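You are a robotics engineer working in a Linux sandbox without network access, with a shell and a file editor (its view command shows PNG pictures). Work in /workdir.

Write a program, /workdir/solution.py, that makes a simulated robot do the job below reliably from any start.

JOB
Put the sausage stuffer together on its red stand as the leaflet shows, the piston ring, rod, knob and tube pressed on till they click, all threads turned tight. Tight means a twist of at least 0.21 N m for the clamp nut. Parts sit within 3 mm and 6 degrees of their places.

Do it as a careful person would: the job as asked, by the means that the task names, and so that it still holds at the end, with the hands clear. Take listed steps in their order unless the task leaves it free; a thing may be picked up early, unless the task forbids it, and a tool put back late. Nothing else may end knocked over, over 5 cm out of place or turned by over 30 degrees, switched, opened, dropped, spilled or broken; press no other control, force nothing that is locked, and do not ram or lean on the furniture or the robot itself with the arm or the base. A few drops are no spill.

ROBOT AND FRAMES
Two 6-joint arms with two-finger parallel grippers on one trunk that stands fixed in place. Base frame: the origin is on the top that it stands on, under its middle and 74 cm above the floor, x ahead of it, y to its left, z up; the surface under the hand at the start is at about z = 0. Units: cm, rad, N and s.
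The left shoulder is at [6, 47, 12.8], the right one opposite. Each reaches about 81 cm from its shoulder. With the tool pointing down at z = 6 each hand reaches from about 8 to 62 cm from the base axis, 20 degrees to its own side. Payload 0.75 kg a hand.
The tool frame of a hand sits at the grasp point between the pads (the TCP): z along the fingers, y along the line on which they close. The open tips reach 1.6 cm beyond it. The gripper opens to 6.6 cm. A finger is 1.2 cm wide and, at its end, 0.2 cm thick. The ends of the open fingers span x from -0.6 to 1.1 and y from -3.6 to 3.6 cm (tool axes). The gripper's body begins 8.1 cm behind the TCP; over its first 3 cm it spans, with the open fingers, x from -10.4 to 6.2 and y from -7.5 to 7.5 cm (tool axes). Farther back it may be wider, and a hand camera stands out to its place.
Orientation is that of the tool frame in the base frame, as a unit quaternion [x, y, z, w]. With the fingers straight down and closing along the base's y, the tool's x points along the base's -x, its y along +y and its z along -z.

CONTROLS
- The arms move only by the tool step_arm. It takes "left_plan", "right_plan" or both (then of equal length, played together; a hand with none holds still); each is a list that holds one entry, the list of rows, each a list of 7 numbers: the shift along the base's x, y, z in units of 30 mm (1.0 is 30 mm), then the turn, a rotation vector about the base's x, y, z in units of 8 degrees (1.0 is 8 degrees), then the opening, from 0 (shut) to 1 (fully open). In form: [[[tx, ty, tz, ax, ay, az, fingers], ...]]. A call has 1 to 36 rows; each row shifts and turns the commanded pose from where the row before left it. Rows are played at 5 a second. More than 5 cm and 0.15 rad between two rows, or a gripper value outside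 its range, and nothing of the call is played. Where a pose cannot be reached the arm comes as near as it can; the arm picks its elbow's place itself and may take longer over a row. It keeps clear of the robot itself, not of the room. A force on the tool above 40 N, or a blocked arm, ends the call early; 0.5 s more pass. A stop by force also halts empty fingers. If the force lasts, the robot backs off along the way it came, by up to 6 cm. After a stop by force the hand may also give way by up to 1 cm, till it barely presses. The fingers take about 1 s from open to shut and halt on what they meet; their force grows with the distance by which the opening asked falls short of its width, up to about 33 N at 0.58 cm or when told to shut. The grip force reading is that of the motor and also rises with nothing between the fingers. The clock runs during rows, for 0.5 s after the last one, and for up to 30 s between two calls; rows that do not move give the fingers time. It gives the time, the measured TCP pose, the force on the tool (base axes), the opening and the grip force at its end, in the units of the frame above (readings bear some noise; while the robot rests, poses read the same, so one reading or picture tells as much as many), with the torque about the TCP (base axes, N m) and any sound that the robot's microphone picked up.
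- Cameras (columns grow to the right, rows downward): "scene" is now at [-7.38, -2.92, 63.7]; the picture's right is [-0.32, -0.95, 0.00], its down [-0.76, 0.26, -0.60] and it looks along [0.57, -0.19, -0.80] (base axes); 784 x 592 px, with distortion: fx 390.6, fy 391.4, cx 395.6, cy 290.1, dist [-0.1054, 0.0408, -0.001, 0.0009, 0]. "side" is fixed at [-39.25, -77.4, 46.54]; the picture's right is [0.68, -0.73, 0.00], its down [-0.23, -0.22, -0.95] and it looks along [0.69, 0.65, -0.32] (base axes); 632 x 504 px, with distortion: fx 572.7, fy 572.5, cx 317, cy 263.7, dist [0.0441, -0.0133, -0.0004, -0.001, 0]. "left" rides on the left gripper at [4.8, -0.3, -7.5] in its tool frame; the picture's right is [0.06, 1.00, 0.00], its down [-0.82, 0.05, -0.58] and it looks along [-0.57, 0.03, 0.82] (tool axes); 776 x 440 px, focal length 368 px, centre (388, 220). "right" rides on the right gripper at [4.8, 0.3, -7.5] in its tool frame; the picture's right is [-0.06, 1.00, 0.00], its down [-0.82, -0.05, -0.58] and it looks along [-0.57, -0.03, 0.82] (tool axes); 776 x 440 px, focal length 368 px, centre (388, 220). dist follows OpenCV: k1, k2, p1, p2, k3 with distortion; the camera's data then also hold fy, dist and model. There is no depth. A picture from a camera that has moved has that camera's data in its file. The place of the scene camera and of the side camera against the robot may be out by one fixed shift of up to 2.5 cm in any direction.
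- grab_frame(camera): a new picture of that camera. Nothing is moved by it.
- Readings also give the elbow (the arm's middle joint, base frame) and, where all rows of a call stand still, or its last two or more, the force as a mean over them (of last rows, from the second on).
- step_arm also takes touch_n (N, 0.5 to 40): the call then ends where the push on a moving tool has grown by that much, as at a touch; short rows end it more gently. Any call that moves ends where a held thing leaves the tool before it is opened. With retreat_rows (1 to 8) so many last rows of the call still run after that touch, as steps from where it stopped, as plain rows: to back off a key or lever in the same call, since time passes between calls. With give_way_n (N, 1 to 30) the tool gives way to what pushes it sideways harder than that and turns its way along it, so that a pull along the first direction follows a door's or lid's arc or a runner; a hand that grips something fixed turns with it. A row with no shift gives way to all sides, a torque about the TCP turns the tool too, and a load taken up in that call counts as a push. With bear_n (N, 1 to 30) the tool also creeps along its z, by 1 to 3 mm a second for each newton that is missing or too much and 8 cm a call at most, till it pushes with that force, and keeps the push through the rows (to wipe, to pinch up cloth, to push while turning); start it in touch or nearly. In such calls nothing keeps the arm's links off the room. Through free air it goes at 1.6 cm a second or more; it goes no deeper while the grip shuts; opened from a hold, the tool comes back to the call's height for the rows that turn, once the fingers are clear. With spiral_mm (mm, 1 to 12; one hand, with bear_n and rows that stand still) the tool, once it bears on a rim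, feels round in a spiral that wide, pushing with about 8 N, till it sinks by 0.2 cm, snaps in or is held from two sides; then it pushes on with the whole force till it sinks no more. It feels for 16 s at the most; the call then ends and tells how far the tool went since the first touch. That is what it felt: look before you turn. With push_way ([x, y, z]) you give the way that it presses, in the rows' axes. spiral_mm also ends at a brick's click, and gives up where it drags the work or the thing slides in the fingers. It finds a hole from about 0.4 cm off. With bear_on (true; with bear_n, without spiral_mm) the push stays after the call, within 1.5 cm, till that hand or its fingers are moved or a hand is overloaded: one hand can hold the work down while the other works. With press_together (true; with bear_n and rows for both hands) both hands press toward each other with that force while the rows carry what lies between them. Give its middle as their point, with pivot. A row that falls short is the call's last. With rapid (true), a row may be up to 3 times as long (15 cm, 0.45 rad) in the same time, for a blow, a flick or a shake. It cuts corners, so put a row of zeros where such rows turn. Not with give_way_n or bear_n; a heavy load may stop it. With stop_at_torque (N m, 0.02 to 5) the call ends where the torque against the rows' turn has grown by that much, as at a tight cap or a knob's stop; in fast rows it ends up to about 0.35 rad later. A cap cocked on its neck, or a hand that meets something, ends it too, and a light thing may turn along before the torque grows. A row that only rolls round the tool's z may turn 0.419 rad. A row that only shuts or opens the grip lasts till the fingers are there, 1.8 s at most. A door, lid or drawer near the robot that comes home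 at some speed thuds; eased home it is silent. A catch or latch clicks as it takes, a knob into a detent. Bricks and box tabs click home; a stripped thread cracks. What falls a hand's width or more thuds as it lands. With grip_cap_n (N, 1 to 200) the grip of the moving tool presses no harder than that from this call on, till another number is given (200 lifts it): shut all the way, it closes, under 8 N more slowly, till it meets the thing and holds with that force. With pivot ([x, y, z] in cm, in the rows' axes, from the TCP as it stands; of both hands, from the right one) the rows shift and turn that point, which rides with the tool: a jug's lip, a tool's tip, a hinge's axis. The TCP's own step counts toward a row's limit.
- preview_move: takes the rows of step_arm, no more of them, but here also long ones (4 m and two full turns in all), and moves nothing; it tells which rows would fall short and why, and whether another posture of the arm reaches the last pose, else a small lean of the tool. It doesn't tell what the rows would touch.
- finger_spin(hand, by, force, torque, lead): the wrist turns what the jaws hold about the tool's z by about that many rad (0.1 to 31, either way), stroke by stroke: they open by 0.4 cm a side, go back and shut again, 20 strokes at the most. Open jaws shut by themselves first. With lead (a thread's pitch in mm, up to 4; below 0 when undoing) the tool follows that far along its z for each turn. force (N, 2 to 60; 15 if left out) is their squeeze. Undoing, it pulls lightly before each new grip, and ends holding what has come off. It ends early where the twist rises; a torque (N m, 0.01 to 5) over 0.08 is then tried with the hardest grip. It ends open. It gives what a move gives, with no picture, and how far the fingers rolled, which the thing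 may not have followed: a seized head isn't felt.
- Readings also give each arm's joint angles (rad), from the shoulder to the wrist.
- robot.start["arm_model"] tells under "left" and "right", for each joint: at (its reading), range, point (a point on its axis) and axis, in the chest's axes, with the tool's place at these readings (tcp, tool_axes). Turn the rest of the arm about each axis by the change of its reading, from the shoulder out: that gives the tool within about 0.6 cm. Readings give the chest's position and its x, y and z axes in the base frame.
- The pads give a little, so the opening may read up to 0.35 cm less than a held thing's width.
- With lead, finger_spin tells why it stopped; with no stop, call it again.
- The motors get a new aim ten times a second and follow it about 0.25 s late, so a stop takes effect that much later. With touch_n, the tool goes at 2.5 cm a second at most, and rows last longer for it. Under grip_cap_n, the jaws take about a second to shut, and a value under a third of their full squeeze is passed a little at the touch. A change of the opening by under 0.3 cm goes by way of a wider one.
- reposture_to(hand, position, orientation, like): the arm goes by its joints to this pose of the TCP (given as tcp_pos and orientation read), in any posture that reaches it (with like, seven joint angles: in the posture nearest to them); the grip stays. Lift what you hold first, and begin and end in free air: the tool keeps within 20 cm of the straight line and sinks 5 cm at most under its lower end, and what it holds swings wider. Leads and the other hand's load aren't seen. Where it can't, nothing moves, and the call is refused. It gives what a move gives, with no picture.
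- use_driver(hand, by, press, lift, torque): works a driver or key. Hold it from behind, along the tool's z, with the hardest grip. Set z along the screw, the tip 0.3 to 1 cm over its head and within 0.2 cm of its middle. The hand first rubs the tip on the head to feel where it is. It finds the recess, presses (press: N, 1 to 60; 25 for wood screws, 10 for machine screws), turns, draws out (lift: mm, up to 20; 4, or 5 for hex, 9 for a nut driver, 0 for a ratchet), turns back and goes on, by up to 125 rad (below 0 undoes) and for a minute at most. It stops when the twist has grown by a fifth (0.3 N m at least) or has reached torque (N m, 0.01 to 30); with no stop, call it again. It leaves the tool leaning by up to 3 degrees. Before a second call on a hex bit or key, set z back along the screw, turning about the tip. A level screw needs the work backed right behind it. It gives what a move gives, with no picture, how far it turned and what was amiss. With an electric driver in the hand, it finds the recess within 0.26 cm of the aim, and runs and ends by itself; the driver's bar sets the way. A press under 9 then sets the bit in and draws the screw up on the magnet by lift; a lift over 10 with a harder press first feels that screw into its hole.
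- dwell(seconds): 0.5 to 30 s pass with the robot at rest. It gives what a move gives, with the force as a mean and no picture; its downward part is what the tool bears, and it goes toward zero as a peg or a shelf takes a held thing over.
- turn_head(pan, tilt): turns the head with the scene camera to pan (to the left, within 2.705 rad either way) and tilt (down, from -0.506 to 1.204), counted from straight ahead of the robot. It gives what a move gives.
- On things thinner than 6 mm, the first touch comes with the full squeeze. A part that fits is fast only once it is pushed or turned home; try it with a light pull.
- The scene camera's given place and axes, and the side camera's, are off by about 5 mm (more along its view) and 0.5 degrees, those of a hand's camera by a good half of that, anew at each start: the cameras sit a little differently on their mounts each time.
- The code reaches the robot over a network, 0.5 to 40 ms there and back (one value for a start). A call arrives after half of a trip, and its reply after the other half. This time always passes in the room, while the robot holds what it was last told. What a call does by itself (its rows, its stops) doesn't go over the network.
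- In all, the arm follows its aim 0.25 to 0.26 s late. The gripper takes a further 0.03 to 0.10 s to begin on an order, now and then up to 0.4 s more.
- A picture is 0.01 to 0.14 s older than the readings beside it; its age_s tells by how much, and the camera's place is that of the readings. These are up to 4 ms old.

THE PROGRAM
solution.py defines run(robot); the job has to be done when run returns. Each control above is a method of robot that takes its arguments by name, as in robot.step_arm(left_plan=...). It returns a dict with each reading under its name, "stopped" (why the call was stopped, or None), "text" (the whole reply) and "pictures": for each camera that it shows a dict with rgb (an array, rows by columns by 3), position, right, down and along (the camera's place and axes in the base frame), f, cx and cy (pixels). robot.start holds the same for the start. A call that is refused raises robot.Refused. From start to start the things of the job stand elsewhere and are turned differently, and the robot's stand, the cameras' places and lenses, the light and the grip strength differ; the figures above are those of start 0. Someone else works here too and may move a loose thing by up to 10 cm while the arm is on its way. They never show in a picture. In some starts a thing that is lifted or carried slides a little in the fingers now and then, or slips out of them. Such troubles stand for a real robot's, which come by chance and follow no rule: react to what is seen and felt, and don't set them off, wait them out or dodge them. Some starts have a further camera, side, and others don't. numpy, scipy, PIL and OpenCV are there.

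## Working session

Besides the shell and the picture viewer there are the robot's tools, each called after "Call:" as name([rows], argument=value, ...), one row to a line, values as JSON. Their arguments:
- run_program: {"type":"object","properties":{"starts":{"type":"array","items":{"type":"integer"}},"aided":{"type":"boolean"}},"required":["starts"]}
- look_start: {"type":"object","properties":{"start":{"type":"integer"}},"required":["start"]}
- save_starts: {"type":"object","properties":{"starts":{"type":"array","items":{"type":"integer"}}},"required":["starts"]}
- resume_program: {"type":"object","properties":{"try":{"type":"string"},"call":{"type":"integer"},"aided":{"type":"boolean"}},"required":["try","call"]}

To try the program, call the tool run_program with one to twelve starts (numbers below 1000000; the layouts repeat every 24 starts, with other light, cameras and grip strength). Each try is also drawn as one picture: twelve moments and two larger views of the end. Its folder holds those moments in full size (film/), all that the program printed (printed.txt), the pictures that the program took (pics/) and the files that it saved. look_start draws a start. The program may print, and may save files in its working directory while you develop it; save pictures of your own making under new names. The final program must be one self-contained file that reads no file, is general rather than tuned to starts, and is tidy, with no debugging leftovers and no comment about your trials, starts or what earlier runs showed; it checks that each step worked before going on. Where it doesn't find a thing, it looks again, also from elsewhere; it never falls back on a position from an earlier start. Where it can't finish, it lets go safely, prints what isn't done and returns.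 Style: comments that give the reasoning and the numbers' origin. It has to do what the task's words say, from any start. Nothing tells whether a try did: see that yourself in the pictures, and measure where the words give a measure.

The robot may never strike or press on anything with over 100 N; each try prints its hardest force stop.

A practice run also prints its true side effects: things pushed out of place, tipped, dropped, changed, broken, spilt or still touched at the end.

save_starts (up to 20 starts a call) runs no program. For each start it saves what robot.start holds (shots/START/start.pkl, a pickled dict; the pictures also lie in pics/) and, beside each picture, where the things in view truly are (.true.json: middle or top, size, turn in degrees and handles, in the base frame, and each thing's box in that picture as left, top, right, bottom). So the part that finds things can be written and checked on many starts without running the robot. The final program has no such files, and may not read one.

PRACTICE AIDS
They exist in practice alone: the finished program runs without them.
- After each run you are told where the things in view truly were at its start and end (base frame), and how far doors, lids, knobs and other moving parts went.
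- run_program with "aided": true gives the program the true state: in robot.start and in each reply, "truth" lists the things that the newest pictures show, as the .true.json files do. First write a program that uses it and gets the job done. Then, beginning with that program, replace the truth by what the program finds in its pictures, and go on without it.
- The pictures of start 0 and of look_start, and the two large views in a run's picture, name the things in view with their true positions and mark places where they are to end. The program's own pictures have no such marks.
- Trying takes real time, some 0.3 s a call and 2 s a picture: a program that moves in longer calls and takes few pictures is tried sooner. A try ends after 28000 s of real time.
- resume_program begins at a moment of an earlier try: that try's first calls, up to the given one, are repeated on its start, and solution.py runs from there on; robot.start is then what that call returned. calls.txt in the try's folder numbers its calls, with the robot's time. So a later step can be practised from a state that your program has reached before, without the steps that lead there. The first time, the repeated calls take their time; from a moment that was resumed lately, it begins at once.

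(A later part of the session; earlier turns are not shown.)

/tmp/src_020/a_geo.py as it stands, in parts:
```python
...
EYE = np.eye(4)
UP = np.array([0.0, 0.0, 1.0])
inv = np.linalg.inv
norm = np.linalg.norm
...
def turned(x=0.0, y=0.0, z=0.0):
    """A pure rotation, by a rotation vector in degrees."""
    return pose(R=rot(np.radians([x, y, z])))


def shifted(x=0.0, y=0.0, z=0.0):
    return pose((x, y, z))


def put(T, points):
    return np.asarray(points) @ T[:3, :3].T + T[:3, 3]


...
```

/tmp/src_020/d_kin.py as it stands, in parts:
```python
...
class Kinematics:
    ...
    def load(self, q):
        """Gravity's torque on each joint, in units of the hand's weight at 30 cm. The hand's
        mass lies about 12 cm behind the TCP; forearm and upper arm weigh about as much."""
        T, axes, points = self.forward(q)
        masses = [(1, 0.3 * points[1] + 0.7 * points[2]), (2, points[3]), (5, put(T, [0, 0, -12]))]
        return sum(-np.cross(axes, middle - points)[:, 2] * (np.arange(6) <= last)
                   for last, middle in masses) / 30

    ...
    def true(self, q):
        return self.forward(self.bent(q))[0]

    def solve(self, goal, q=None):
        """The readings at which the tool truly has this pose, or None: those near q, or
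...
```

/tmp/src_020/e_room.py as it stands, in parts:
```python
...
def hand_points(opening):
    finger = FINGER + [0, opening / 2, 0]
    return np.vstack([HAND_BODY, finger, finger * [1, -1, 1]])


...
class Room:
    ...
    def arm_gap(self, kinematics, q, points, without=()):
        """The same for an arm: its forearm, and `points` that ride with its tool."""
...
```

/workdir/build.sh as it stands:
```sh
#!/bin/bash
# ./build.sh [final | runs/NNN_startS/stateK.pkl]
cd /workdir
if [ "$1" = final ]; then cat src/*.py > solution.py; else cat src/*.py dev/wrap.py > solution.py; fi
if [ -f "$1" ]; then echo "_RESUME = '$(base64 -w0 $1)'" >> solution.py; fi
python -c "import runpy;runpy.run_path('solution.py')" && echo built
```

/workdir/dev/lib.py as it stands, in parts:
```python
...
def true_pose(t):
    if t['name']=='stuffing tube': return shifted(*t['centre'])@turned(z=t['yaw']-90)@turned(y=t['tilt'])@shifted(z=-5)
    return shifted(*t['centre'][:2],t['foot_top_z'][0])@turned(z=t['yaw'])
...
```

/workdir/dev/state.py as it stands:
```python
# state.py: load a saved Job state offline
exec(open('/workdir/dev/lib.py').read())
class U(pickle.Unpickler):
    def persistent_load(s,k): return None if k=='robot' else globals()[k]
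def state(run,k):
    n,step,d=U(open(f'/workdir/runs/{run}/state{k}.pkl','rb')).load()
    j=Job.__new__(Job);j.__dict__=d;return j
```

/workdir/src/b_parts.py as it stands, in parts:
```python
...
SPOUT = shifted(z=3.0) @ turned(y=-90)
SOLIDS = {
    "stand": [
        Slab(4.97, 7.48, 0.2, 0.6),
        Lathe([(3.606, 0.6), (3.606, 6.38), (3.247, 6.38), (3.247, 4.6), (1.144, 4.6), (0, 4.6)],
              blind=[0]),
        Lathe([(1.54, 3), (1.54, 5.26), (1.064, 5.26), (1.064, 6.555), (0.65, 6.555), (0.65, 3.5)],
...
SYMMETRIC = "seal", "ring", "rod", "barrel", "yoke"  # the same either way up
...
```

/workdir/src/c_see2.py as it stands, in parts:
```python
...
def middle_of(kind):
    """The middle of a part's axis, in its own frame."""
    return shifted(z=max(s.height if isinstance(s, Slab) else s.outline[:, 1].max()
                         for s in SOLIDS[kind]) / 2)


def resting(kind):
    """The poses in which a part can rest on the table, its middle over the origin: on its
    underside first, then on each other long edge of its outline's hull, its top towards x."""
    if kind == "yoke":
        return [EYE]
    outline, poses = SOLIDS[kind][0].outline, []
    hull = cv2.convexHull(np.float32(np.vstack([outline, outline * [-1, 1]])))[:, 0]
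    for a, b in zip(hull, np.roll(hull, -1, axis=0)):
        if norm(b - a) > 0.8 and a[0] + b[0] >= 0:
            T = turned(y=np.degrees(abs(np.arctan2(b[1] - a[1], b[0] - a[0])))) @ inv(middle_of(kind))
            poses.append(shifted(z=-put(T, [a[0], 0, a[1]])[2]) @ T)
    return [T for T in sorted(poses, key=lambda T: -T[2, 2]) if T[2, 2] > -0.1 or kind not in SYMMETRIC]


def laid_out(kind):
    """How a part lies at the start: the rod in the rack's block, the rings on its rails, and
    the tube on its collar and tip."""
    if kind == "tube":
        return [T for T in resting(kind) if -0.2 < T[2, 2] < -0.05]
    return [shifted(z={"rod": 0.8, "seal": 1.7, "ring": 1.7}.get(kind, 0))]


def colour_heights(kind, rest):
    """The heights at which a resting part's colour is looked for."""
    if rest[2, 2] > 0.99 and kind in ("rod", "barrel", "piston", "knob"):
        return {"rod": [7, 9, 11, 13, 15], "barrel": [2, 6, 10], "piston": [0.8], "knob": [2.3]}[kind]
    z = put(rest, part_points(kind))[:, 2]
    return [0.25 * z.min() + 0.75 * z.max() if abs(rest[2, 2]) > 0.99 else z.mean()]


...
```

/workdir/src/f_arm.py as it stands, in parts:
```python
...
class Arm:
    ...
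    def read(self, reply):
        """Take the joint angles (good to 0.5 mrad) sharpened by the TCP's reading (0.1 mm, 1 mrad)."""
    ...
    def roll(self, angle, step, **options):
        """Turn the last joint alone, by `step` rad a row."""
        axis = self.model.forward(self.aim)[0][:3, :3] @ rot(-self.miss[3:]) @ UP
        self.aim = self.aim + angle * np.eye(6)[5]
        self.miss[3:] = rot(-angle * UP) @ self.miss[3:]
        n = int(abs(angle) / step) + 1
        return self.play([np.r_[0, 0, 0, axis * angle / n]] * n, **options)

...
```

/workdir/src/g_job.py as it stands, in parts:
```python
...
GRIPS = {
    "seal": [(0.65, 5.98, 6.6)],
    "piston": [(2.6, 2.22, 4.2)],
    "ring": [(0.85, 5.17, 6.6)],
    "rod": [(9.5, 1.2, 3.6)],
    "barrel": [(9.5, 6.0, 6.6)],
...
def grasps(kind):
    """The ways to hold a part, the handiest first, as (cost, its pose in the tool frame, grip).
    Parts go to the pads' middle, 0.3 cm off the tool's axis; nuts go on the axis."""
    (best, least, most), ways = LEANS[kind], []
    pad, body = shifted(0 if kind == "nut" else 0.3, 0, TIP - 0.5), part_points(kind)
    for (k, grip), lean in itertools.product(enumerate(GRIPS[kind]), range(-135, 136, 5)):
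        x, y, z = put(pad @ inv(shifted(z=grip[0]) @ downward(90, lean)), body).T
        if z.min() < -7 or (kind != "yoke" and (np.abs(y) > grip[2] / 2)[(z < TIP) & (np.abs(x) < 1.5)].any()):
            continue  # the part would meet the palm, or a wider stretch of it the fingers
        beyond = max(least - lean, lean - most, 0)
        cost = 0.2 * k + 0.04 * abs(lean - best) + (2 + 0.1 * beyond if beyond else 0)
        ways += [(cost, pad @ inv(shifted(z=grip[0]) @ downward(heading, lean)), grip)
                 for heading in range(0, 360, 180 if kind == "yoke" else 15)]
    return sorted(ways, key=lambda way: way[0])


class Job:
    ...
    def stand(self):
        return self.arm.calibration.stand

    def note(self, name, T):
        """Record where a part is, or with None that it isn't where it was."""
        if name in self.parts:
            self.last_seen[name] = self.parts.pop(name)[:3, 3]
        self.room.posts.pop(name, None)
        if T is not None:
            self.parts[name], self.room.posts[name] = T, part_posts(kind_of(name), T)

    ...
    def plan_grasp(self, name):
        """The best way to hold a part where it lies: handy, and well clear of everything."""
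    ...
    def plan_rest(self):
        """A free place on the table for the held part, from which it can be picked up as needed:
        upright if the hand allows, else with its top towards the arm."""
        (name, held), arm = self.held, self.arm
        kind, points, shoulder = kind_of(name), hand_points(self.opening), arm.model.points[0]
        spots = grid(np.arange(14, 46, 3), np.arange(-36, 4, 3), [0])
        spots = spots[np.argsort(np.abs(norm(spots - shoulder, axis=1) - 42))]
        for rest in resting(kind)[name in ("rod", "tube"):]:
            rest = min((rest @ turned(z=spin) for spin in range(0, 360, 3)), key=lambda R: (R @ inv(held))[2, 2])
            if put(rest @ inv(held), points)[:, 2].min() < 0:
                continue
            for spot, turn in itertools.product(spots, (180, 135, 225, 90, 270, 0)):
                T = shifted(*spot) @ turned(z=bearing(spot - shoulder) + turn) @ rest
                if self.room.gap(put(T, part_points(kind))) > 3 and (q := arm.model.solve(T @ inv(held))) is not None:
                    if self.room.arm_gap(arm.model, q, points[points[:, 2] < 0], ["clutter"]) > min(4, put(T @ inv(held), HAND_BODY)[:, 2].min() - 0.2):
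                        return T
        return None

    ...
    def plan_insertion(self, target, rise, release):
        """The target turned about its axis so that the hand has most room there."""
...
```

```bash
cd /workdir; python - <<'E'
p='src/c_see2.py';s=open(p).read()
a=s.index('def resting(');b=s.index('def colour_heights(')
s=s[:a]+'''def resting(kind):
    """The poses in which a part can rest on the table, its middle over the origin: on its
    underside first, then on each other edge of its outline's hull that has the centre of mass
    over it, its top towards x. Long thin parts don't stay standing."""
    if kind == "yoke":
        return [EYE]
    outline, poses = SOLIDS[kind][0].outline, []
    r, z = ((outline[1:] + outline[:-1]) / 2).T
    centre = np.average(z, weights=r * r * np.diff(outline[:, 1])) * UP
    hull = cv2.convexHull(np.float32(np.vstack([outline, outline * [-1, 1]])))[:, 0]
    for a, b in zip(hull, np.roll(hull, -1, axis=0)):
        T = turned(y=np.degrees(abs(np.arctan2(b[1] - a[1], b[0] - a[0])))) @ inv(middle_of(kind))
        ends, top = put(T, [(a[0], 0, a[1]), (b[0], 0, b[1])]), put(T, centre)
        stable = ends[:, 0].min() - 0.1 < top[0] < ends[:, 0].max() + 0.1
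        if stable and a[0] + b[0] >= 0 and norm(b - a) > max(0.8, 0.5 * (top[2] - ends[0, 2])):
            poses.append(shifted(z=-ends[0, 2]) @ T)
    return [T for T in sorted(poses, key=lambda T: -T[2, 2]) if T[2, 2] > -0.1 or kind not in SYMMETRIC]


def laid_out(kind):
    """How a part lies at the start: the rod in the rack's block, the rings on its rails, and
    the tube on its collar and tip."""
    if kind == "tube":
        return resting(kind)[1:2]
    return [shifted(z={"rod": 0.8, "seal": 1.7, "ring": 1.7}.get(kind, 0))]


'''+s[b:]
open(p,'w').write(s)
p='src/g_job.py';s=open(p).read()
s=s.replace('resting(kind)[name in ("rod", "tube"):]','resting(kind)[name == "tube":]')
open(p,'w').write(s)
E
cat > dev/tube3.py <<'E'
exec(open('/workdir/dev/state.py').read())
import json,time
for k in GRIPS: print(k,[round(float(np.degrees(np.arccos(T[2,2])))) for T in resting(k)])
J={0:state('020_start3',12),1:state('020_start7',12)}
lean=lambda h:round(float(np.degrees(np.arctan2(-h[0,2],-h[2,2]))))
for st in range(24):
    th={}
    for f in glob.glob(f'shots/{st}/pics/*.true.json'):
        for t in json.load(open(f))['things']: th[t['name']]=t
    j=J[0] if th['walnut base']['centre'][0]>30 else J[1];T=true_pose(th['stuffing tube']);j.note('tube',T);t0=time.time()
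    out=[st]
    for _ in range(2):
        held,grip=j.plan_grasp('tube');tool=j.parts['tube']@inv(held)
        out+=['|',lean(held),grip[0],'roll',round(float(np.degrees(np.arcsin(tool[2,1])))),'gap',round(float(j.room.arm_gap(j.arm.model,j.arm.model.solve(tool),hand_points(grip[2]),('tube','clutter'))),1)]
        j.held=('tube',held);j.opening=grip[2];j.note('tube',None)
        try: j.plan_insertion(j.stand@SPOUT@shifted(z=5.35),3.2,grip[2]);break
        except Stuck as e:
            R=j.plan_rest();out+=['rest',None if R is None else (R@middle_of('tube'))[:3,3].round().tolist()];j.note('tube',R)
    print(*out,round(time.time()-t0,1),flush=True)
E
python dev/tube3.py
```

```text
seal [0]
piston [0, 120, 180]
ring [0]
rod [90]
barrel [0, 90]
yoke [0]
bush [0, 62, 90, 180]
nut [0, 43, 90, 180]
knob [0, 63, 177]
tube [0, 95]
0 | -55 1.0 roll 0 gap 1.8 0.4
1 | -65 1.0 roll 0 gap 1.4 0.5
2 | -55 1.0 roll 15 gap 1.3 0.5
3 | -80 1.0 roll 0 gap 1.1 rest [23.0, -9.0, 1.0] | -65 1.0 roll 0 gap 4.5 0.8
4 | -55 5 roll 0 gap 2.2 0.5
5 | -55 8 roll 0 gap 2.1 0.5
6 | -70 1.0 roll 15 gap 1.3 0.5
7 | -60 1.0 roll 15 gap 1.6 0.5
8 | -60 5 roll 0 gap 1.8 0.5
9 | -55 1.0 roll 15 gap 1.4 0.5
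10 | -75 1.0 roll 15 gap 1.4 rest [23.0, -9.0, 1.0] | -65 1.0 roll 0 gap 4.5 0.7
11 | -85 1.0 roll 15 gap 1.2 rest [23.0, -9.0, 1.0] | -65 1.0 roll 0 gap 4.5 0.9
12 | -70 1.0 roll 15 gap 1.4 0.5
13 | -100 1.0 roll 15 gap 0.8 rest [23.0, -9.0, 1.0] | -65 1.0 roll 0 gap 4.5 1.0
14 | -60 1.0 roll 15 gap 3.0 0.5
15 | -55 1.0 roll 0 gap 2.9 0.5
16 | -70 1.0 roll 0 gap 1.5 0.4
17 | -55 1.0 roll 15 gap 2.6 0.5
18 | -55 1.0 roll 0 gap 2.0 0.5
19 | -70 1.0 roll 15 gap 1.3 0.6
20 | -55 8 roll 0 gap 1.1 0.5
21 | -70 1.0 roll 15 gap 0.7 0.5
22 | -55 8 roll 0 gap 1.1 0.5
23 | -55 8 roll 0 gap 0.5 0.6
```

```bash
cd /workdir; sed -i 's/max(0.8, 0.5 \* (top\[2\]/max(0.8, 0.4 * (top[2]/' src/c_see2.py; python - <<'E'
p='src/g_job.py';s=open(p).read()
s=s.replace("cost = 0.2 * k + 0.04 * abs(lean - best) + (2 + 0.1 * beyond if beyond else 0)","cost = 0.2 * k + (2.5 + 0.01 * beyond if beyond else 0.04 * abs(lean - best))")
open(p,'w').write(s)
E
python dev/tube3.py | tail -25 | awk '{print}' | cut -c1-110; ./build.sh
```

```text
tube [0, 95]
0 | -55 1.0 roll 0 gap 1.8 0.4
1 | -65 1.0 roll 0 gap 1.4 0.5
2 | -55 1.0 roll 15 gap 1.3 0.5
3 | -85 1.0 roll 0 gap 1.7 rest [23.0, -9.0, 1.0] | -65 1.0 roll 0 gap 4.5 0.8
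4 | -55 5 roll 0 gap 2.2 0.5
5 | -55 8 roll 0 gap 2.1 0.5
6 | -70 1.0 roll 15 gap 1.3 0.6
7 | -60 1.0 roll 15 gap 1.6 0.5
8 | -60 5 roll 0 gap 1.8 0.5
9 | -55 1.0 roll 15 gap 1.4 0.5
10 | -80 1.0 roll 15 gap 2.3 rest [23.0, -9.0, 1.0] | -65 1.0 roll 0 gap 4.5 0.9
11 | -90 1.0 roll 15 gap 1.6 rest [23.0, -9.0, 1.0] | -65 1.0 roll 0 gap 4.5 1.0
12 | -70 1.0 roll 15 gap 1.4 0.5
13 | -105 1.0 roll 15 gap 0.8 rest [23.0, -9.0, 1.0] | -65 1.0 roll 0 gap 4.5 1.6
14 | -60 1.0 roll 15 gap 3.0 0.5
15 | -55 1.0 roll 0 gap 2.9 0.6
16 | -70 1.0 roll 0 gap 1.5 0.5
17 | -55 1.0 roll 15 gap 2.6 0.5
18 | -55 1.0 roll 0 gap 2.0 0.5
19 | -70 1.0 roll 15 gap 1.3 0.6
20 | -55 8 roll 0 gap 1.1 0.5
21 | -95 1.0 roll 0 gap 1.8 rest [14.0, -6.0, 1.0] | -65 1.0 roll 0 gap 1.4 0.8
22 | -55 8 roll 0 gap 1.1 0.5
23 | -90 1.0 roll 15 gap 1.6 rest [23.0, -9.0, 1.0] | -65 1.0 roll 0 gap 4.5 1.0
built
```

Call:
run_program(starts=[100,101,102,103,104,105,106,107,108,109,110,111], aided=true)

```text
start 100: the program ran to its end; ended at 613 s after 424 calls; force stops 0; side effects: none; picture: runs/021_start100/film.png
truly, at the start (base frame, cm): base seal middle [25.7, -48.0, 2.0], turned 95.0 degrees; stuffer barrel middle [47.1, -3.8, 6.3], turned -58.0 degrees; piston middle [23.5, -15.3, 1.7], turned 135.0 degrees; yoke bar middle [34.2, -3.8, 0.6], turned -179.0 degrees; guide bush middle [31.0, 5.5, 1.0], turned 179.0 degrees; piston ring middle [34.9, -47.2, 2.1], turned 95.0 degrees; push rod middle [42.4, -46.6, 8.3], turned 95.0 degrees; clamp nut middle [22.1, -5.5, 0.8], turned -170.0 degrees; clamp nut middle [45.2, 5.3, 0.8], turned -2.0 degrees; palm knob middle [24.1, -29.2, 1.7], turned -109.0 degrees; stuffing tube middle [36.7, -36.4, 1.2], turned -84.0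 degrees; walnut base middle [32.4, 41.7, 5.7], turned -90.0 degrees; parts rest middle [33.4, -47.3, 1.9], turned 5.0 degrees; leaflet middle [62.3, 41.7, 13.3], turned -90.0 degrees; candle cup middle [45.4, 34.2, 1.6], turned 90.0 degrees; candle middle [36.9, 67.0, 4.4], turned 90.0 degrees
truly, at the end (base frame, cm): base seal middle [35.9, -20.7, 4.9], turned 155.0 degrees; stuffer barrel middle [36.0, -20.8, 11.3], turned -38.0 degrees; piston middle [35.9, -20.8, 6.8], turned 130.0 degrees; yoke bar middle [35.8, -20.7, 18.2], turned -90.0 degrees; guide bush middle [35.9, -20.8, 18.7], turned 163.0 degrees; piston ring middle [35.9, -20.8, 6.4], turned 70.0 degrees; push rod middle [35.9, -20.8, 14.4], turned 149.0 degrees; clamp nut middle [35.9, -26.2, 19.6], turned -177.0 degrees; clamp nut middle [35.9, -15.4, 19.6], turned -91.0 degrees; palm knob middle [35.9, -20.8, 22.4], turned -130.0 degrees; stuffing tube middle [25.6, -20.8, 3.0], turned -90.0 degrees; walnut base middle [32.4, 41.7, 5.7], turned -90.0 degrees; parts rest middle [33.4, -47.3, 1.9], turned 5.0 degrees; leaflet middle [62.3, 41.7, 13.3], turned -90.0 degrees; candle cup middle [45.4, 34.2, 1.6], turned 90.0 degrees; candle middle [36.9, 67.0, 4.4], turned 90.0 degrees

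start 101: the program ran to its end; ended at 359 s after 250 calls; force stops 0; side effects: stuffer yoke is still touched; picture: runs/021_start101/film.png
truly, at the start (base frame, cm): base seal middle [20.5, -39.8, 2.0], turned 73.0 degrees; stuffer barrel middle [38.4, 4.1, 6.3], turned 70.0 degrees; piston middle [15.3, -7.2, 1.7], turned -50.0 degrees; yoke bar middle [15.4, -18.9, 0.6], turned 176.0 degrees; guide bush middle [27.6, -4.8, 1.0], turned -76.0 degrees; piston ring middle [29.4, -42.5, 2.1], turned 73.0 degrees; push rod middle [36.6, -44.8, 8.3], turned 73.0 degrees; clamp nut middle [37.4, -5.8, 0.8], turned 47.0 degrees; clamp nut middle [16.5, 0.5, 0.8], turned -117.0 degrees; palm knob middle [20.9, -26.7, 1.7], turned 124.0 degrees; stuffing tube middle [31.6, -28.4, 1.2], turned -88.0 degrees; leaflet middle [57.3, 46.7, 13.3], turned -90.0 degrees; candle cup middle [40.4, 39.2, 1.6], turned 90.0 degrees; parts rest middle [28.0, -42.1, 1.9], turned -17.0 degrees; walnut base middle [27.4, 46.7, 5.7], turned -90.0 degrees; candle middle [38.9, 72.0, 4.4], turned 90.0 degrees
truly, at the end (base frame, cm): base seal middle [30.9, -15.8, 4.9], turned 106.0 degrees; stuffer barrel middle [30.9, -15.8, 11.4], turned 74.0 degrees; piston middle [30.9, -15.9, 6.8], turned -75.0 degrees; yoke bar middle [30.9, -15.8, 18.2], turned -90.0 degrees; guide bush middle [31.0, -15.8, 18.7], turned -101.0 degrees; piston ring middle [30.9, -15.9, 6.4], turned 97.0 degrees; push rod middle [30.9, -15.9, 14.4], turned 118.0 degrees; clamp nut middle [37.4, -5.8, 0.8], turned 47.0 degrees; clamp nut middle [16.5, 0.5, 0.8], turned -117.0 degrees; palm knob middle [20.9, -26.7, 1.7], turned 124.0 degrees; stuffing tube middle [31.6, -28.4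, 1.2], turned -88.0 degrees; leaflet middle [56.9, -14.1, 13.3], turned -90.0 degrees; leaflet middle [57.3, 46.7, 13.3], turned -90.0 degrees; candle cup middle [40.4, 39.2, 1.6], turned 90.0 degrees; walnut base middle [27.4, 46.7, 5.7], turned -90.0 degrees; parts rest middle [28.0, -42.1, 1.9], turned -17.0 degrees
bush: the bush can't be reached
bush: the bush can't be reached
bush: the bush can't be reached
bush: the bush can't be reached
bush: the bush can't be reached
Traceback (most recent call last):

start 102: the program ran to its end; ended at 313 s after 229 calls; force stops 0; side effects: none; picture: runs/021_start102/film.png
truly, at the start (base frame, cm): base seal middle [19.2, -40.0, 2.0], turned 87.0 degrees; stuffer barrel middle [46.5, -17.0, 6.3], turned -166.0 degrees; piston middle [11.2, -14.8, 1.7], turned -149.0 degrees; yoke bar middle [26.3, -9.2, 0.6], turned -115.0 degrees; guide bush middle [46.5, 5.4, 1.0], turned 82.0 degrees; piston ring middle [28.5, -40.5, 2.1], turned 87.0 degrees; push rod middle [36.0, -41.0, 8.3], turned 87.0 degrees; clamp nut middle [30.6, -27.5, 0.8], turned -74.0 degrees; clamp nut middle [28.3, 1.8, 0.8], turned 52.0 degrees; palm knob middle [39.0, -3.0, 1.7], turned 8.0 degrees; stuffing tube middle [44.0, -25.9, 1.2], turned -74.0 degrees; walnut base middle [32.4, 46.7, 5.7], turned -90.0 degrees; parts rest middle [27.0, -40.4, 1.9], turned -3.0 degrees; candle cup middle [45.4, 39.2, 1.6], turned 90.0 degrees; candle middle [29.9, 72.0, 4.4], turned 90.0 degrees; candle middle [36.9, 72.0, 4.4], turned 90.0 degrees
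truly, at the end (base frame, cm): base seal middle [35.9, -15.8, 4.9], turned 117.0 degrees; stuffer barrel middle [36.0, -15.8, 11.4], turned -130.0 degrees; piston middle [35.9, -15.8, 6.8], turned -167.0 degrees; yoke bar middle [36.0, -15.9, 18.2], turned -90.0 degrees; guide bush middle [35.9, -15.9, 18.7], turned 3.0 degrees; piston ring middle [35.9, -15.8, 6.4], turned 104.0 degrees; push rod middle [35.9, -15.8, 14.4], turned 129.0 degrees; clamp nut middle [30.6, -27.5, 0.8], turned -74.0 degrees; clamp nut middle [28.3, 1.8, 0.8], turned 52.0 degrees; palm knob middle [39.0, -3.0, 1.7], turned 8.0 degrees; stuffing tube middle [44.0, -25.9, 1.2], turned -74.0 degrees; walnut base middle [32.4, 46.7, 5.7], turned -90.0 degrees; leaflet middle [62.3, -15.8, 13.3], turned -90.0 degrees; candle cup middle [45.4, 39.2, 1.6], turned 90.0 degrees; parts rest middle [26.9, -40.5, 1.9], turned -3.0 degrees; candle middle [29.9, 72.0, 4.4], turned 90.0 degrees
nut 1: there is no clear way for the arm
nut 1: there is no clear way for the arm
nut 1: there is no clear way for the arm
nut 1: there is no clear way for the arm
nut 1: there is no clear way for the arm
Traceback (most recent call last):

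start 103: the program ran to its end; ended at 604 s after 420 calls; force stops 0; side effects: none; picture: runs/021_start103/film.png
truly, at the start (base frame, cm): base seal middle [23.6, -38.9, 2.0], turned 92.0 degrees; stuffer barrel middle [41.4, 6.4, 6.3], turned -36.0 degrees; piston middle [31.2, 4.5, 1.7], turned -89.0 degrees; yoke bar middle [9.7, -21.1, 0.6], turned -31.0 degrees; guide bush middle [39.5, -3.9, 1.0], turned -174.0 degrees; piston ring middle [32.8, -38.6, 2.1], turned 92.0 degrees; push rod middle [40.3, -38.4, 8.3], turned 92.0 degrees; clamp nut middle [26.8, -3.6, 0.8], turned 71.0 degrees; clamp nut middle [21.2, -23.9, 0.8], turned 142.0 degrees; palm knob middle [40.8, -18.5, 1.7], turned -135.0 degrees; stuffing tube middle [37.9, -27.9, 1.2], turned -63.0 degrees; walnut base middle [27.4, 46.7, 5.7], turned -90.0 degrees; parts rest middle [31.3, -38.6, 1.9], turned 2.0 degrees; candle cup middle [40.4, 39.2, 1.6], turned 90.0 degrees; leaflet middle [57.3, 46.7, 13.3], turned -90.0 degrees; candle middle [31.9, 72.0, 4.4], turned 90.0 degrees
truly, at the end (base frame, cm): base seal middle [30.8, -15.8, 4.9], turned 121.0 degrees; stuffer barrel middle [30.9, -15.8, 11.3], turned -34.0 degrees; piston middle [30.9, -15.8, 6.8], turned -79.0 degrees; yoke bar middle [30.8, -15.7, 18.2], turned -90.0 degrees; guide bush middle [30.8, -15.8, 18.7], turned -179.0 degrees; piston ring middle [30.9, -15.8, 6.4], turned 105.0 degrees; push rod middle [30.9, -15.8, 14.4], turned 132.0 degrees; clamp nut middle [30.9, -21.2, 19.6], turned 69.0 degrees; clamp nut middle [30.9, -10.4, 19.6], turned 149.0 degrees; palm knob middle [30.9, -15.8, 22.4], turned -110.0 degrees; stuffing tube middle [20.6, -15.8, 3.0], turned -90.0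 degrees; walnut base middle [27.4, 46.7, 5.7], turned -90.0 degrees; parts rest middle [31.3, -38.6, 1.9], turned 2.0 degrees; candle cup middle [40.4, 39.2, 1.6], turned 90.0 degrees; leaflet middle [57.3, 46.7, 13.3], turned -90.0 degrees; candle middle [31.9, 72.0, 4.4], turned 90.0 degrees
tube: there is no clear way for the arm

start 104: the program ran to its end; ended at 568 s after 381 calls; force stops 0; side effects: none; picture: runs/021_start104/film.png
truly, at the start (base frame, cm): base seal middle [23.5, -39.6, 2.0], turned 82.0 degrees; stuffer barrel middle [37.7, 5.5, 6.3], turned 154.0 degrees; piston middle [21.0, -24.4, 1.7], turned -8.0 degrees; yoke bar middle [15.8, -7.2, 0.6], turned -138.0 degrees; guide bush middle [29.4, 8.2, 1.0], turned 178.0 degrees; piston ring middle [32.8, -40.8, 2.1], turned 82.0 degrees; push rod middle [40.2, -41.8, 8.3], turned 82.0 degrees; clamp nut middle [27.4, -1.8, 0.8], turned 51.0 degrees; clamp nut middle [23.6, 9.2, 0.8], turned 150.0 degrees; palm knob middle [40.7, -19.8, 1.7], turned 77.0 degrees; stuffing tube middle [33.4, -28.8, 1.2], turned -67.0 degrees; leaflet middle [57.3, 46.7, 13.3], turned -90.0 degrees; candle cup middle [40.4, 39.2, 1.6], turned 90.0 degrees; walnut base middle [27.4, 46.7, 5.7], turned -90.0 degrees; parts rest middle [31.3, -40.6, 1.9], turned -8.0 degrees; leaflet middle [55.2, -17.8, 13.3], turned -91.0 degrees
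truly, at the end (base frame, cm): base seal middle [30.9, -15.8, 4.9], turned 111.0 degrees; stuffer barrel middle [30.9, -15.8, 11.3], turned 159.0 degrees; piston middle [30.9, -15.8, 6.8], turned -10.0 degrees; yoke bar middle [30.8, -15.7, 18.2], turned -90.0 degrees; guide bush middle [30.9, -15.8, 18.7], turned 161.0 degrees; piston ring middle [30.9, -15.8, 6.4], turned 106.0 degrees; push rod middle [30.9, -15.8, 14.4], turned 122.0 degrees; clamp nut middle [30.9, -10.4, 19.6], turned -47.0 degrees; clamp nut middle [30.9, -21.2, 19.6], turned 171.0 degrees; palm knob middle [30.9, -15.8, 22.4], turned 102.0 degrees; stuffing tube middle [20.6, -15.8, 3.0], turned -90.0 degrees; leaflet middle [57.3, 46.7, 13.3], turned -90.0 degrees; candle cup middle [40.4, 39.2, 1.6], turned 90.0 degrees; walnut base middle [27.4, 46.7, 5.7], turned -90.0 degrees; parts rest middle [31.2, -40.6, 1.9], turned -8.0 degrees; leaflet middle [55.2, -17.8, 13.3], turned -91.0 degrees
barrel: the barrel has been moved

start 105: the program ran to its end; ended at 156 s after 105 calls; force stops 2, the hardest at 46 N; side effects: stuffer ring is still touched; picture: runs/021_start105/film.png
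truly, at the start (base frame, cm): base seal middle [10.2, -33.5, 2.0], turned 88.0 degrees; stuffer barrel middle [30.0, 2.9, 6.3], turned -96.0 degrees; piston middle [20.4, -1.5, 1.7], turned 177.0 degrees; yoke bar middle [12.5, -21.6, 0.6], turned 168.0 degrees; guide bush middle [39.1, -5.0, 1.0], turned 68.0 degrees; piston ring middle [19.5, -33.9, 2.1], turned 88.0 degrees; push rod middle [27.0, -34.2, 8.3], turned 88.0 degrees; clamp nut middle [12.4, -8.3, 0.8], turned 118.0 degrees; clamp nut middle [12.7, -14.2, 0.8], turned -51.0 degrees; palm knob middle [23.9, -11.4, 1.7], turned 71.0 degrees; stuffing tube middle [36.8, -27.6, 1.2], turned -53.0 degrees; walnut base middle [27.4, 46.7, 5.7], turned -90.0 degrees; candle cup middle [40.4, 39.2, 1.6], turned 90.0 degrees; parts rest middle [18.0, -33.8, 1.9], turned -2.0 degrees; leaflet middle [57.3, 46.7, 13.3], turned -90.0 degrees; candle middle [31.9, 72.0, 4.4], turned 90.0 degrees
truly, at the end (base frame, cm): base seal middle [30.9, -15.8, 4.9], turned 82.0 degrees; stuffer barrel middle [30.0, 2.9, 6.3], turned -96.0 degrees; piston middle [30.9, -15.8, 6.8], turned 171.0 degrees; yoke bar middle [12.5, -21.6, 0.6], turned 168.0 degrees; guide bush middle [39.1, -5.0, 1.0], turned 68.0 degrees; piston ring middle [30.8, -15.2, 7.3], turned 99.0 degrees; push rod middle [26.9, -34.2, 8.3], turned 88.0 degrees; clamp nut middle [12.4, -8.3, 0.8], turned 118.0 degrees; clamp nut middle [12.7, -14.2, 0.8], turned -51.0 degrees; palm knob middle [23.9, -11.4, 1.7], turned 71.0 degrees; stuffing tube middle [36.8, -27.6, 1.2], turned -53.0 degrees; parts rest middle [18.0, -33.8, 1.9], turned -2.0 degrees; leaflet middle [55.4, -14.8, 13.3], turned -88.0 degrees; walnut base middle [27.4, 46.7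, 5.7], turned -90.0 degrees; antler sleeve middle [27.4, 16.5, 1.7], turned 140.0 degrees; antler sleeve middle [34.4, 16.5, 1.7], turned -170.0 degrees
ring: there is no room to put the ring in
ring: there is no room to put the ring in
ring: there is no room to put the ring in
ring: there is no room to put the ring in
ring: there is no room to put the ring in
Traceback (most recent call last):

start 106: the program ran to its end; ended at 82 s after 49 calls; force stops 0; side effects: stuffer piston is still touched; picture: runs/021_start106/film.png
truly, at the start (base frame, cm): base seal middle [30.9, -43.6, 2.0], turned 93.0 degrees; stuffer barrel middle [37.5, 4.6, 6.3], turned 179.0 degrees; piston middle [46.9, 4.6, 1.7], turned 31.0 degrees; yoke bar middle [27.0, -31.5, 0.6], turned -9.0 degrees; guide bush middle [20.3, -20.2, 1.0], turned 171.0 degrees; piston ring middle [40.2, -43.1, 2.1], turned 93.0 degrees; push rod middle [47.7, -42.6, 8.3], turned 93.0 degrees; clamp nut middle [18.6, -12.6, 0.8], turned 112.0 degrees; clamp nut middle [30.4, -6.1, 0.8], turned -166.0 degrees; palm knob middle [12.4, -0.2, 1.7], turned 1.0 degrees; stuffing tube middle [44.0, -23.0, 1.2], turned -58.0 degrees; walnut base middle [32.4, 46.7, 5.7], turned -90.0 degrees; candle cup middle [45.4, 39.2, 1.6], turned 90.0 degrees; parts rest middle [38.7, -43.1, 1.9], turned 3.0 degrees; leaflet middle [62.3, 46.7, 13.3], turned -90.0 degrees; candle middle [36.9, 72.0, 4.4], turned 90.0 degrees
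truly, at the end (base frame, cm): base seal middle [35.9, -15.8, 4.9], turned 137.0 degrees; stuffer barrel middle [37.5, 4.6, 6.3], turned 179.0 degrees; piston middle [46.9, 4.6, 4.6], turned 31.0 degrees; yoke bar middle [27.0, -31.5, 0.6], turned -9.0 degrees; guide bush middle [20.3, -20.2, 1.0], turned 171.0 degrees; piston ring middle [40.2, -43.1, 2.1], turned 93.0 degrees; push rod middle [47.7, -42.6, 8.3], turned 93.0 degrees; clamp nut middle [18.6, -12.6, 0.8], turned 112.0 degrees; clamp nut middle [30.4, -6.1, 0.8], turned -166.0 degrees; palm knob middle [12.4, -0.2, 1.7], turned 1.0 degrees; stuffing tube middle [44.0, -23.0, 1.2], turned -58.0 degrees; knobbly antler crown middle [46.9, 16.5, 1.3], turned 90.0 degrees; antler sleeve middle [39.4, 16.5, 1.7], turned -170.0 degrees; antler sleeve middle [32.4, 16.5, 1.7], turned 140.0 degrees; drip pan middle [43.4, 24.7, 0.6], turned 90.0 degrees; leaflet middle [62.3, -15.8, 13.3], turned -90.0 degrees
piston: there is no clear way for the arm
piston: there is no clear way for the arm
piston: there is no clear way for the arm
piston: there is no clear way for the arm
piston: there is no clear way for the arm
Traceback (most recent call last):

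start 107: the program ran to its end; ended at 152 s after 104 calls; force stops 1, the hardest at 40 N; side effects: stuffer ring is still touched; picture: runs/021_start107/film.png
truly, at the start (base frame, cm): base seal middle [26.1, -42.1, 2.0], turned 99.0 degrees; stuffer barrel middle [24.8, -0.8, 6.3], turned -167.0 degrees; piston middle [35.1, 0.8, 1.7], turned -25.0 degrees; yoke bar middle [18.2, -30.6, 0.6], turned -4.0 degrees; guide bush middle [47.3, -1.5, 1.0], turned 161.0 degrees; piston ring middle [35.3, -40.7, 2.1], turned 99.0 degrees; push rod middle [42.8, -39.6, 8.3], turned 99.0 degrees; clamp nut middle [15.6, 10.0, 0.8], turned 125.0 degrees; clamp nut middle [25.3, -17.5, 0.8], turned 38.0 degrees; palm knob middle [46.3, 8.7, 1.7], turned -58.0 degrees; stuffing tube middle [42.8, -27.4, 1.2], turned -36.0 degrees; walnut base middle [32.4, 46.7, 5.7], turned -90.0 degrees; parts rest middle [33.9, -40.9, 1.9], turned 9.0 degrees; candle cup middle [45.4, 39.2, 1.6], turned 90.0 degrees; candle middle [29.9, 72.0, 4.4], turned 90.0 degrees; candle middle [36.9, 72.0, 4.4], turned 90.0 degrees
truly, at the end (base frame, cm): base seal middle [35.9, -15.8, 4.9], turned 133.0 degrees; stuffer barrel middle [24.8, -0.8, 6.3], turned -167.0 degrees; piston middle [35.8, -15.7, 6.8], turned -30.0 degrees; yoke bar middle [18.2, -30.6, 0.6], turned -4.0 degrees; guide bush middle [47.3, -1.5, 1.0], turned 161.0 degrees; piston ring middle [35.5, -14.8, 7.8], turned 113.0 degrees; push rod middle [42.8, -39.6, 8.3], turned 99.0 degrees; clamp nut middle [15.6, 10.0, 0.8], turned 125.0 degrees; clamp nut middle [25.3, -17.5, 0.8], turned 38.0 degrees; palm knob middle [46.3, 8.7, 1.7], turned -58.0 degrees; stuffing tube middle [42.8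, -27.4, 1.2], turned -36.0 degrees; leaflet middle [62.3, -15.8, 13.3], turned -90.0 degrees; parts rest middle [33.9, -40.9, 1.9], turned 9.0 degrees; walnut base middle [32.4, 46.7, 5.7], turned -90.0 degrees; antler sleeve middle [32.4, 16.5, 1.7], turned 140.0 degrees; antler sleeve middle [39.4, 16.5, 1.7], turned -170.0 degrees
ring: there is no room to put the ring in
ring: there is no room to put the ring in
ring: there is no room to put the ring in
ring: there is no room to put the ring in
ring: there is no room to put the ring in
Traceback (most recent call last):

start 108: the program ran to its end; ended at 931 s after 691 calls; force stops 2, the hardest at 43 N; side effects: stuffer nut is still touched; picture: runs/021_start108/film.png
truly, at the start (base frame, cm): base seal middle [22.2, -45.1, 2.0], turned 82.0 degrees; stuffer barrel middle [30.6, -5.9, 6.3], turned -138.0 degrees; piston middle [21.0, -15.3, 1.7], turned 167.0 degrees; yoke bar middle [15.3, -28.2, 0.6], turned -130.0 degrees; guide bush middle [37.5, 4.8, 1.0], turned 18.0 degrees; piston ring middle [31.4, -46.3, 2.1], turned 82.0 degrees; push rod middle [38.9, -47.4, 8.3], turned 82.0 degrees; clamp nut middle [29.7, -35.9, 0.8], turned -87.0 degrees; clamp nut middle [27.1, -13.7, 0.8], turned 0.0 degrees; palm knob middle [19.5, -1.7, 1.7], turned -166.0 degrees; stuffing tube middle [42.0, -33.2, 1.2], turned -82.0 degrees; parts rest middle [30.0, -46.1, 1.9], turned -8.0 degrees; walnut base middle [32.4, 41.7, 5.7], turned -90.0 degrees; candle middle [29.9, 67.0, 4.4], turned 90.0 degrees; candle middle [36.9, 67.0, 4.4], turned 90.0 degrees; candle cup middle [45.4, 34.2, 1.6], turned 90.0 degrees
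truly, at the end (base frame, cm): base seal middle [36.0, -20.7, 4.8], turned 139.0 degrees; stuffer barrel middle [35.9, -20.9, 11.3], turned -134.0 degrees; piston middle [35.9, -20.8, 6.8], turned 149.0 degrees; yoke bar middle [35.8, -20.7, 18.2], turned -90.0 degrees; guide bush middle [35.9, -20.8, 18.7], turned -32.0 degrees; piston ring middle [35.9, -20.8, 6.4], turned -87.0 degrees; push rod middle [35.9, -20.8, 14.4], turned 138.0 degrees; clamp nut middle [35.9, -26.2, 19.6], turned -49.0 degrees; clamp nut middle [35.9, -15.4, 19.6], turned 170.0 degrees; palm knob middle [19.5, -1.7, 1.7], turned -166.0 degrees; stuffing tube middle [42.0, -33.2, 1.2], turned -82.0 degrees; walnut base middle [32.4, 41.7, 5.7], turned -90.0 degrees; leaflet middle [62.0, -31.4, 13.3], turned -90.0 degrees; candle middle [29.9, 67.0, 4.4], turned 90.0 degrees; antler sleeve middle [39.4, 11.5, 1.7], turned -170.0 degrees; antler sleeve middle [32.4, 11.5, 1.7], turned 140.0 degrees
ring: the ring has been moved
ring: the arm ran into something
bush: the bush doesn't go in
bush: the arm ran into something
Traceback (most recent call last):

start 109: the program ran to its end; ended at 243 s after 171 calls; force stops 0; side effects: stuffer rod is still touched; picture: runs/021_start109/film.png
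truly, at the start (base frame, cm): base seal middle [30.0, -41.3, 2.0], turned 75.0 degrees; stuffer barrel middle [35.5, -1.2, 6.3], turned 171.0 degrees; piston middle [21.4, 3.9, 1.7], turned -23.0 degrees; yoke bar middle [26.9, -29.6, 0.6], turned 178.0 degrees; guide bush middle [47.0, -10.7, 1.0], turned 115.0 degrees; piston ring middle [39.0, -43.7, 2.1], turned 75.0 degrees; push rod middle [46.3, -45.6, 8.3], turned 75.0 degrees; clamp nut middle [15.9, -19.7, 0.8], turned -180.0 degrees; clamp nut middle [24.3, -7.8, 0.8], turned 22.0 degrees; palm knob middle [26.2, -21.8, 1.7], turned 12.0 degrees; stuffing tube middle [41.0, -27.8, 1.2], turned -41.0 degrees; walnut base middle [32.4, 46.7, 5.7], turned -90.0 degrees; candle cup middle [45.4, 39.2, 1.6], turned 90.0 degrees; leaflet middle [62.3, 46.7, 13.3], turned -90.0 degrees; parts rest middle [37.6, -43.3, 1.9], turned -15.0 degrees; candle middle [36.9, 72.0, 4.4], turned 90.0 degrees
truly, at the end (base frame, cm): base seal middle [35.8, -15.7, 4.9], turned 118.0 degrees; stuffer barrel middle [35.5, -1.2, 6.3], turned 171.0 degrees; piston middle [35.9, -15.8, 6.8], turned -39.0 degrees; yoke bar middle [26.9, -29.6, 0.6], turned 178.0 degrees; guide bush middle [47.0, -10.7, 1.0], turned 115.0 degrees; piston ring middle [38.9, -43.7, 2.0], turned 75.0 degrees; push rod middle [46.5, -45.5, 8.3], turned 69.0 degrees; clamp nut middle [15.9, -19.7, 0.8], turned -180.0 degrees; clamp nut middle [24.3, -7.8, 0.8], turned 22.0 degrees; palm knob middle [26.2, -21.8, 1.7], turned 12.0 degrees; stuffing tube middle [41.0, -27.8, 1.2], turned -41.0 degrees; parts rest middle [37.5, -43.3, 1.9], turned -15.0 degrees; walnut base middle [32.4, 46.7, 5.7], turned -90.0 degrees; candle cup middle [45.4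, 39.2, 1.6], turned 90.0 degrees; leaflet middle [62.3, 46.7, 13.3], turned -90.0 degrees; leaflet middle [62.3, -15.8, 13.3], turned -90.0 degrees
ring: the ring could not be gripped
ring: the ring could not be gripped
ring: the ring could not be gripped
ring: the ring could not be gripped
ring: the ring could not be gripped
Traceback (most recent call last):

start 110: the program ran to its end; ended at 508 s after 351 calls; force stops 0; side effects: none; picture: runs/021_start110/film.png
truly, at the start (base frame, cm): base seal middle [23.8, -47.8, 2.0], turned 95.0 degrees; stuffer barrel middle [40.1, 0.9, 6.3], turned 73.0 degrees; piston middle [24.6, 1.3, 1.7], turned 35.0 degrees; yoke bar middle [40.9, -12.6, 0.6], turned 64.0 degrees; guide bush middle [7.4, -11.6, 1.0], turned 111.0 degrees; piston ring middle [33.1, -47.0, 2.1], turned 95.0 degrees; push rod middle [40.5, -46.3, 8.3], turned 95.0 degrees; clamp nut middle [28.0, -7.2, 0.8], turned 89.0 degrees; clamp nut middle [22.1, -22.3, 0.8], turned 71.0 degrees; palm knob middle [10.4, -18.0, 1.7], turned -157.0 degrees; stuffing tube middle [39.0, -28.1, 1.2], turned -51.0 degrees; leaflet middle [57.3, 41.7, 13.3], turned -90.0 degrees; walnut base middle [27.4, 41.7, 5.7], turned -90.0 degrees; parts rest middle [31.6, -47.1, 1.9], turned 5.0 degrees; candle cup middle [40.4, 34.2, 1.6], turned 90.0 degrees; candle middle [38.9, 67.0, 4.4], turned 90.0 degrees
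truly, at the end (base frame, cm): base seal middle [31.0, -20.8, 4.9], turned 160.0 degrees; stuffer barrel middle [30.9, -20.8, 11.4], turned 78.0 degrees; piston middle [30.8, -20.7, 6.8], turned 19.0 degrees; yoke bar middle [30.8, -20.8, 18.2], turned 90.0 degrees; guide bush middle [30.8, -20.8, 18.7], turned 76.0 degrees; piston ring middle [30.8, -20.7, 6.4], turned -172.0 degrees; push rod middle [30.8, -20.7, 14.4], turned 153.0 degrees; clamp nut middle [30.9, -26.2, 19.6], turned 98.0 degrees; clamp nut middle [30.9, -15.4, 19.6], turned -154.0 degrees; palm knob middle [10.4, -18.0, 1.7], turned -157.0 degrees; stuffing tube middle [39.0, -28.1, 1.2], turned -51.0 degrees; leaflet middle [57.3, 41.7, 13.3], turned -90.0 degrees; leaflet middle [57.3, -20.8, 13.3], turned -90.0 degrees; parts rest middle [31.5, -47.1, 1.9], turned 5.0 degrees; walnut base middle [27.4, 41.7, 5.7], turned -90.0 degrees; candle cup middle [40.4, 34.2, 1.6], turned 90.0 degrees
Traceback (most recent call last):

start 111: the program ran to its end; ended at 973 s after 742 calls; force stops 0; side effects: none; picture: runs/021_start111/film.png
truly, at the start (base frame, cm): base seal middle [22.0, -44.2, 2.0], turned 99.0 degrees; stuffer barrel middle [23.1, -1.8, 6.3], turned -16.0 degrees; piston middle [33.7, -2.1, 1.7], turned -12.0 degrees; yoke bar middle [23.6, -31.3, 0.6], turned 1.0 degrees; guide bush middle [19.9, -10.0, 1.0], turned -91.0 degrees; piston ring middle [31.2, -42.7, 2.1], turned 99.0 degrees; push rod middle [38.6, -41.6, 8.3], turned 99.0 degrees; clamp nut middle [40.5, -10.4, 0.8], turned -82.0 degrees; clamp nut middle [42.0, -22.7, 0.8], turned -171.0 degrees; palm knob middle [14.0, -23.2, 1.7], turned 97.0 degrees; stuffing tube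 middle [37.5, -33.4, 1.2], turned -89.0 degrees; walnut base middle [27.4, 46.7, 5.7], turned -90.0 degrees; candle cup middle [40.4, 39.2, 1.6], turned 90.0 degrees; parts rest middle [29.8, -43.0, 1.9], turned 9.0 degrees; leaflet middle [57.3, 46.7, 13.3], turned -90.0 degrees; candle middle [31.9, 72.0, 4.4], turned 90.0 degrees
truly, at the end (base frame, cm): base seal middle [31.0, -15.8, 4.9], turned 141.0 degrees; stuffer barrel middle [30.8, -15.7, 11.3], turned -27.0 degrees; piston middle [30.9, -15.7, 6.8], turned 9.0 degrees; yoke bar middle [30.9, -15.7, 18.2], turned 90.0 degrees; guide bush middle [30.9, -15.6, 18.7], turned -177.0 degrees; piston ring middle [30.9, -15.7, 6.4], turned 179.0 degrees; push rod middle [30.9, -15.7, 14.4], turned 145.0 degrees; clamp nut middle [30.9, -10.4, 19.6], turned -161.0 degrees; clamp nut middle [30.9, -21.2, 19.6], turned -142.0 degrees; palm knob middle [30.9, -15.7, 22.4], turned 77.0 degrees; stuffing tube middle [20.6, -15.8, 3.0], turned -90.0 degrees; walnut base middle [27.4, 46.7, 5.7], turned -90.0 degrees; candle cup middle [40.4, 39.2, 1.6], turned 90.0 degrees; parts rest middle [29.7, -43.0, 1.9], turned 9.0 degrees; leaflet middle [57.3, 46.7, 13.3], turned -90.0 degrees; candle middle [31.9, 72.0, 4.4], turned 90.0 degrees
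bush: the bush doesn't go in
bush: the bush doesn't go in
bush: the bush doesn't go in
```

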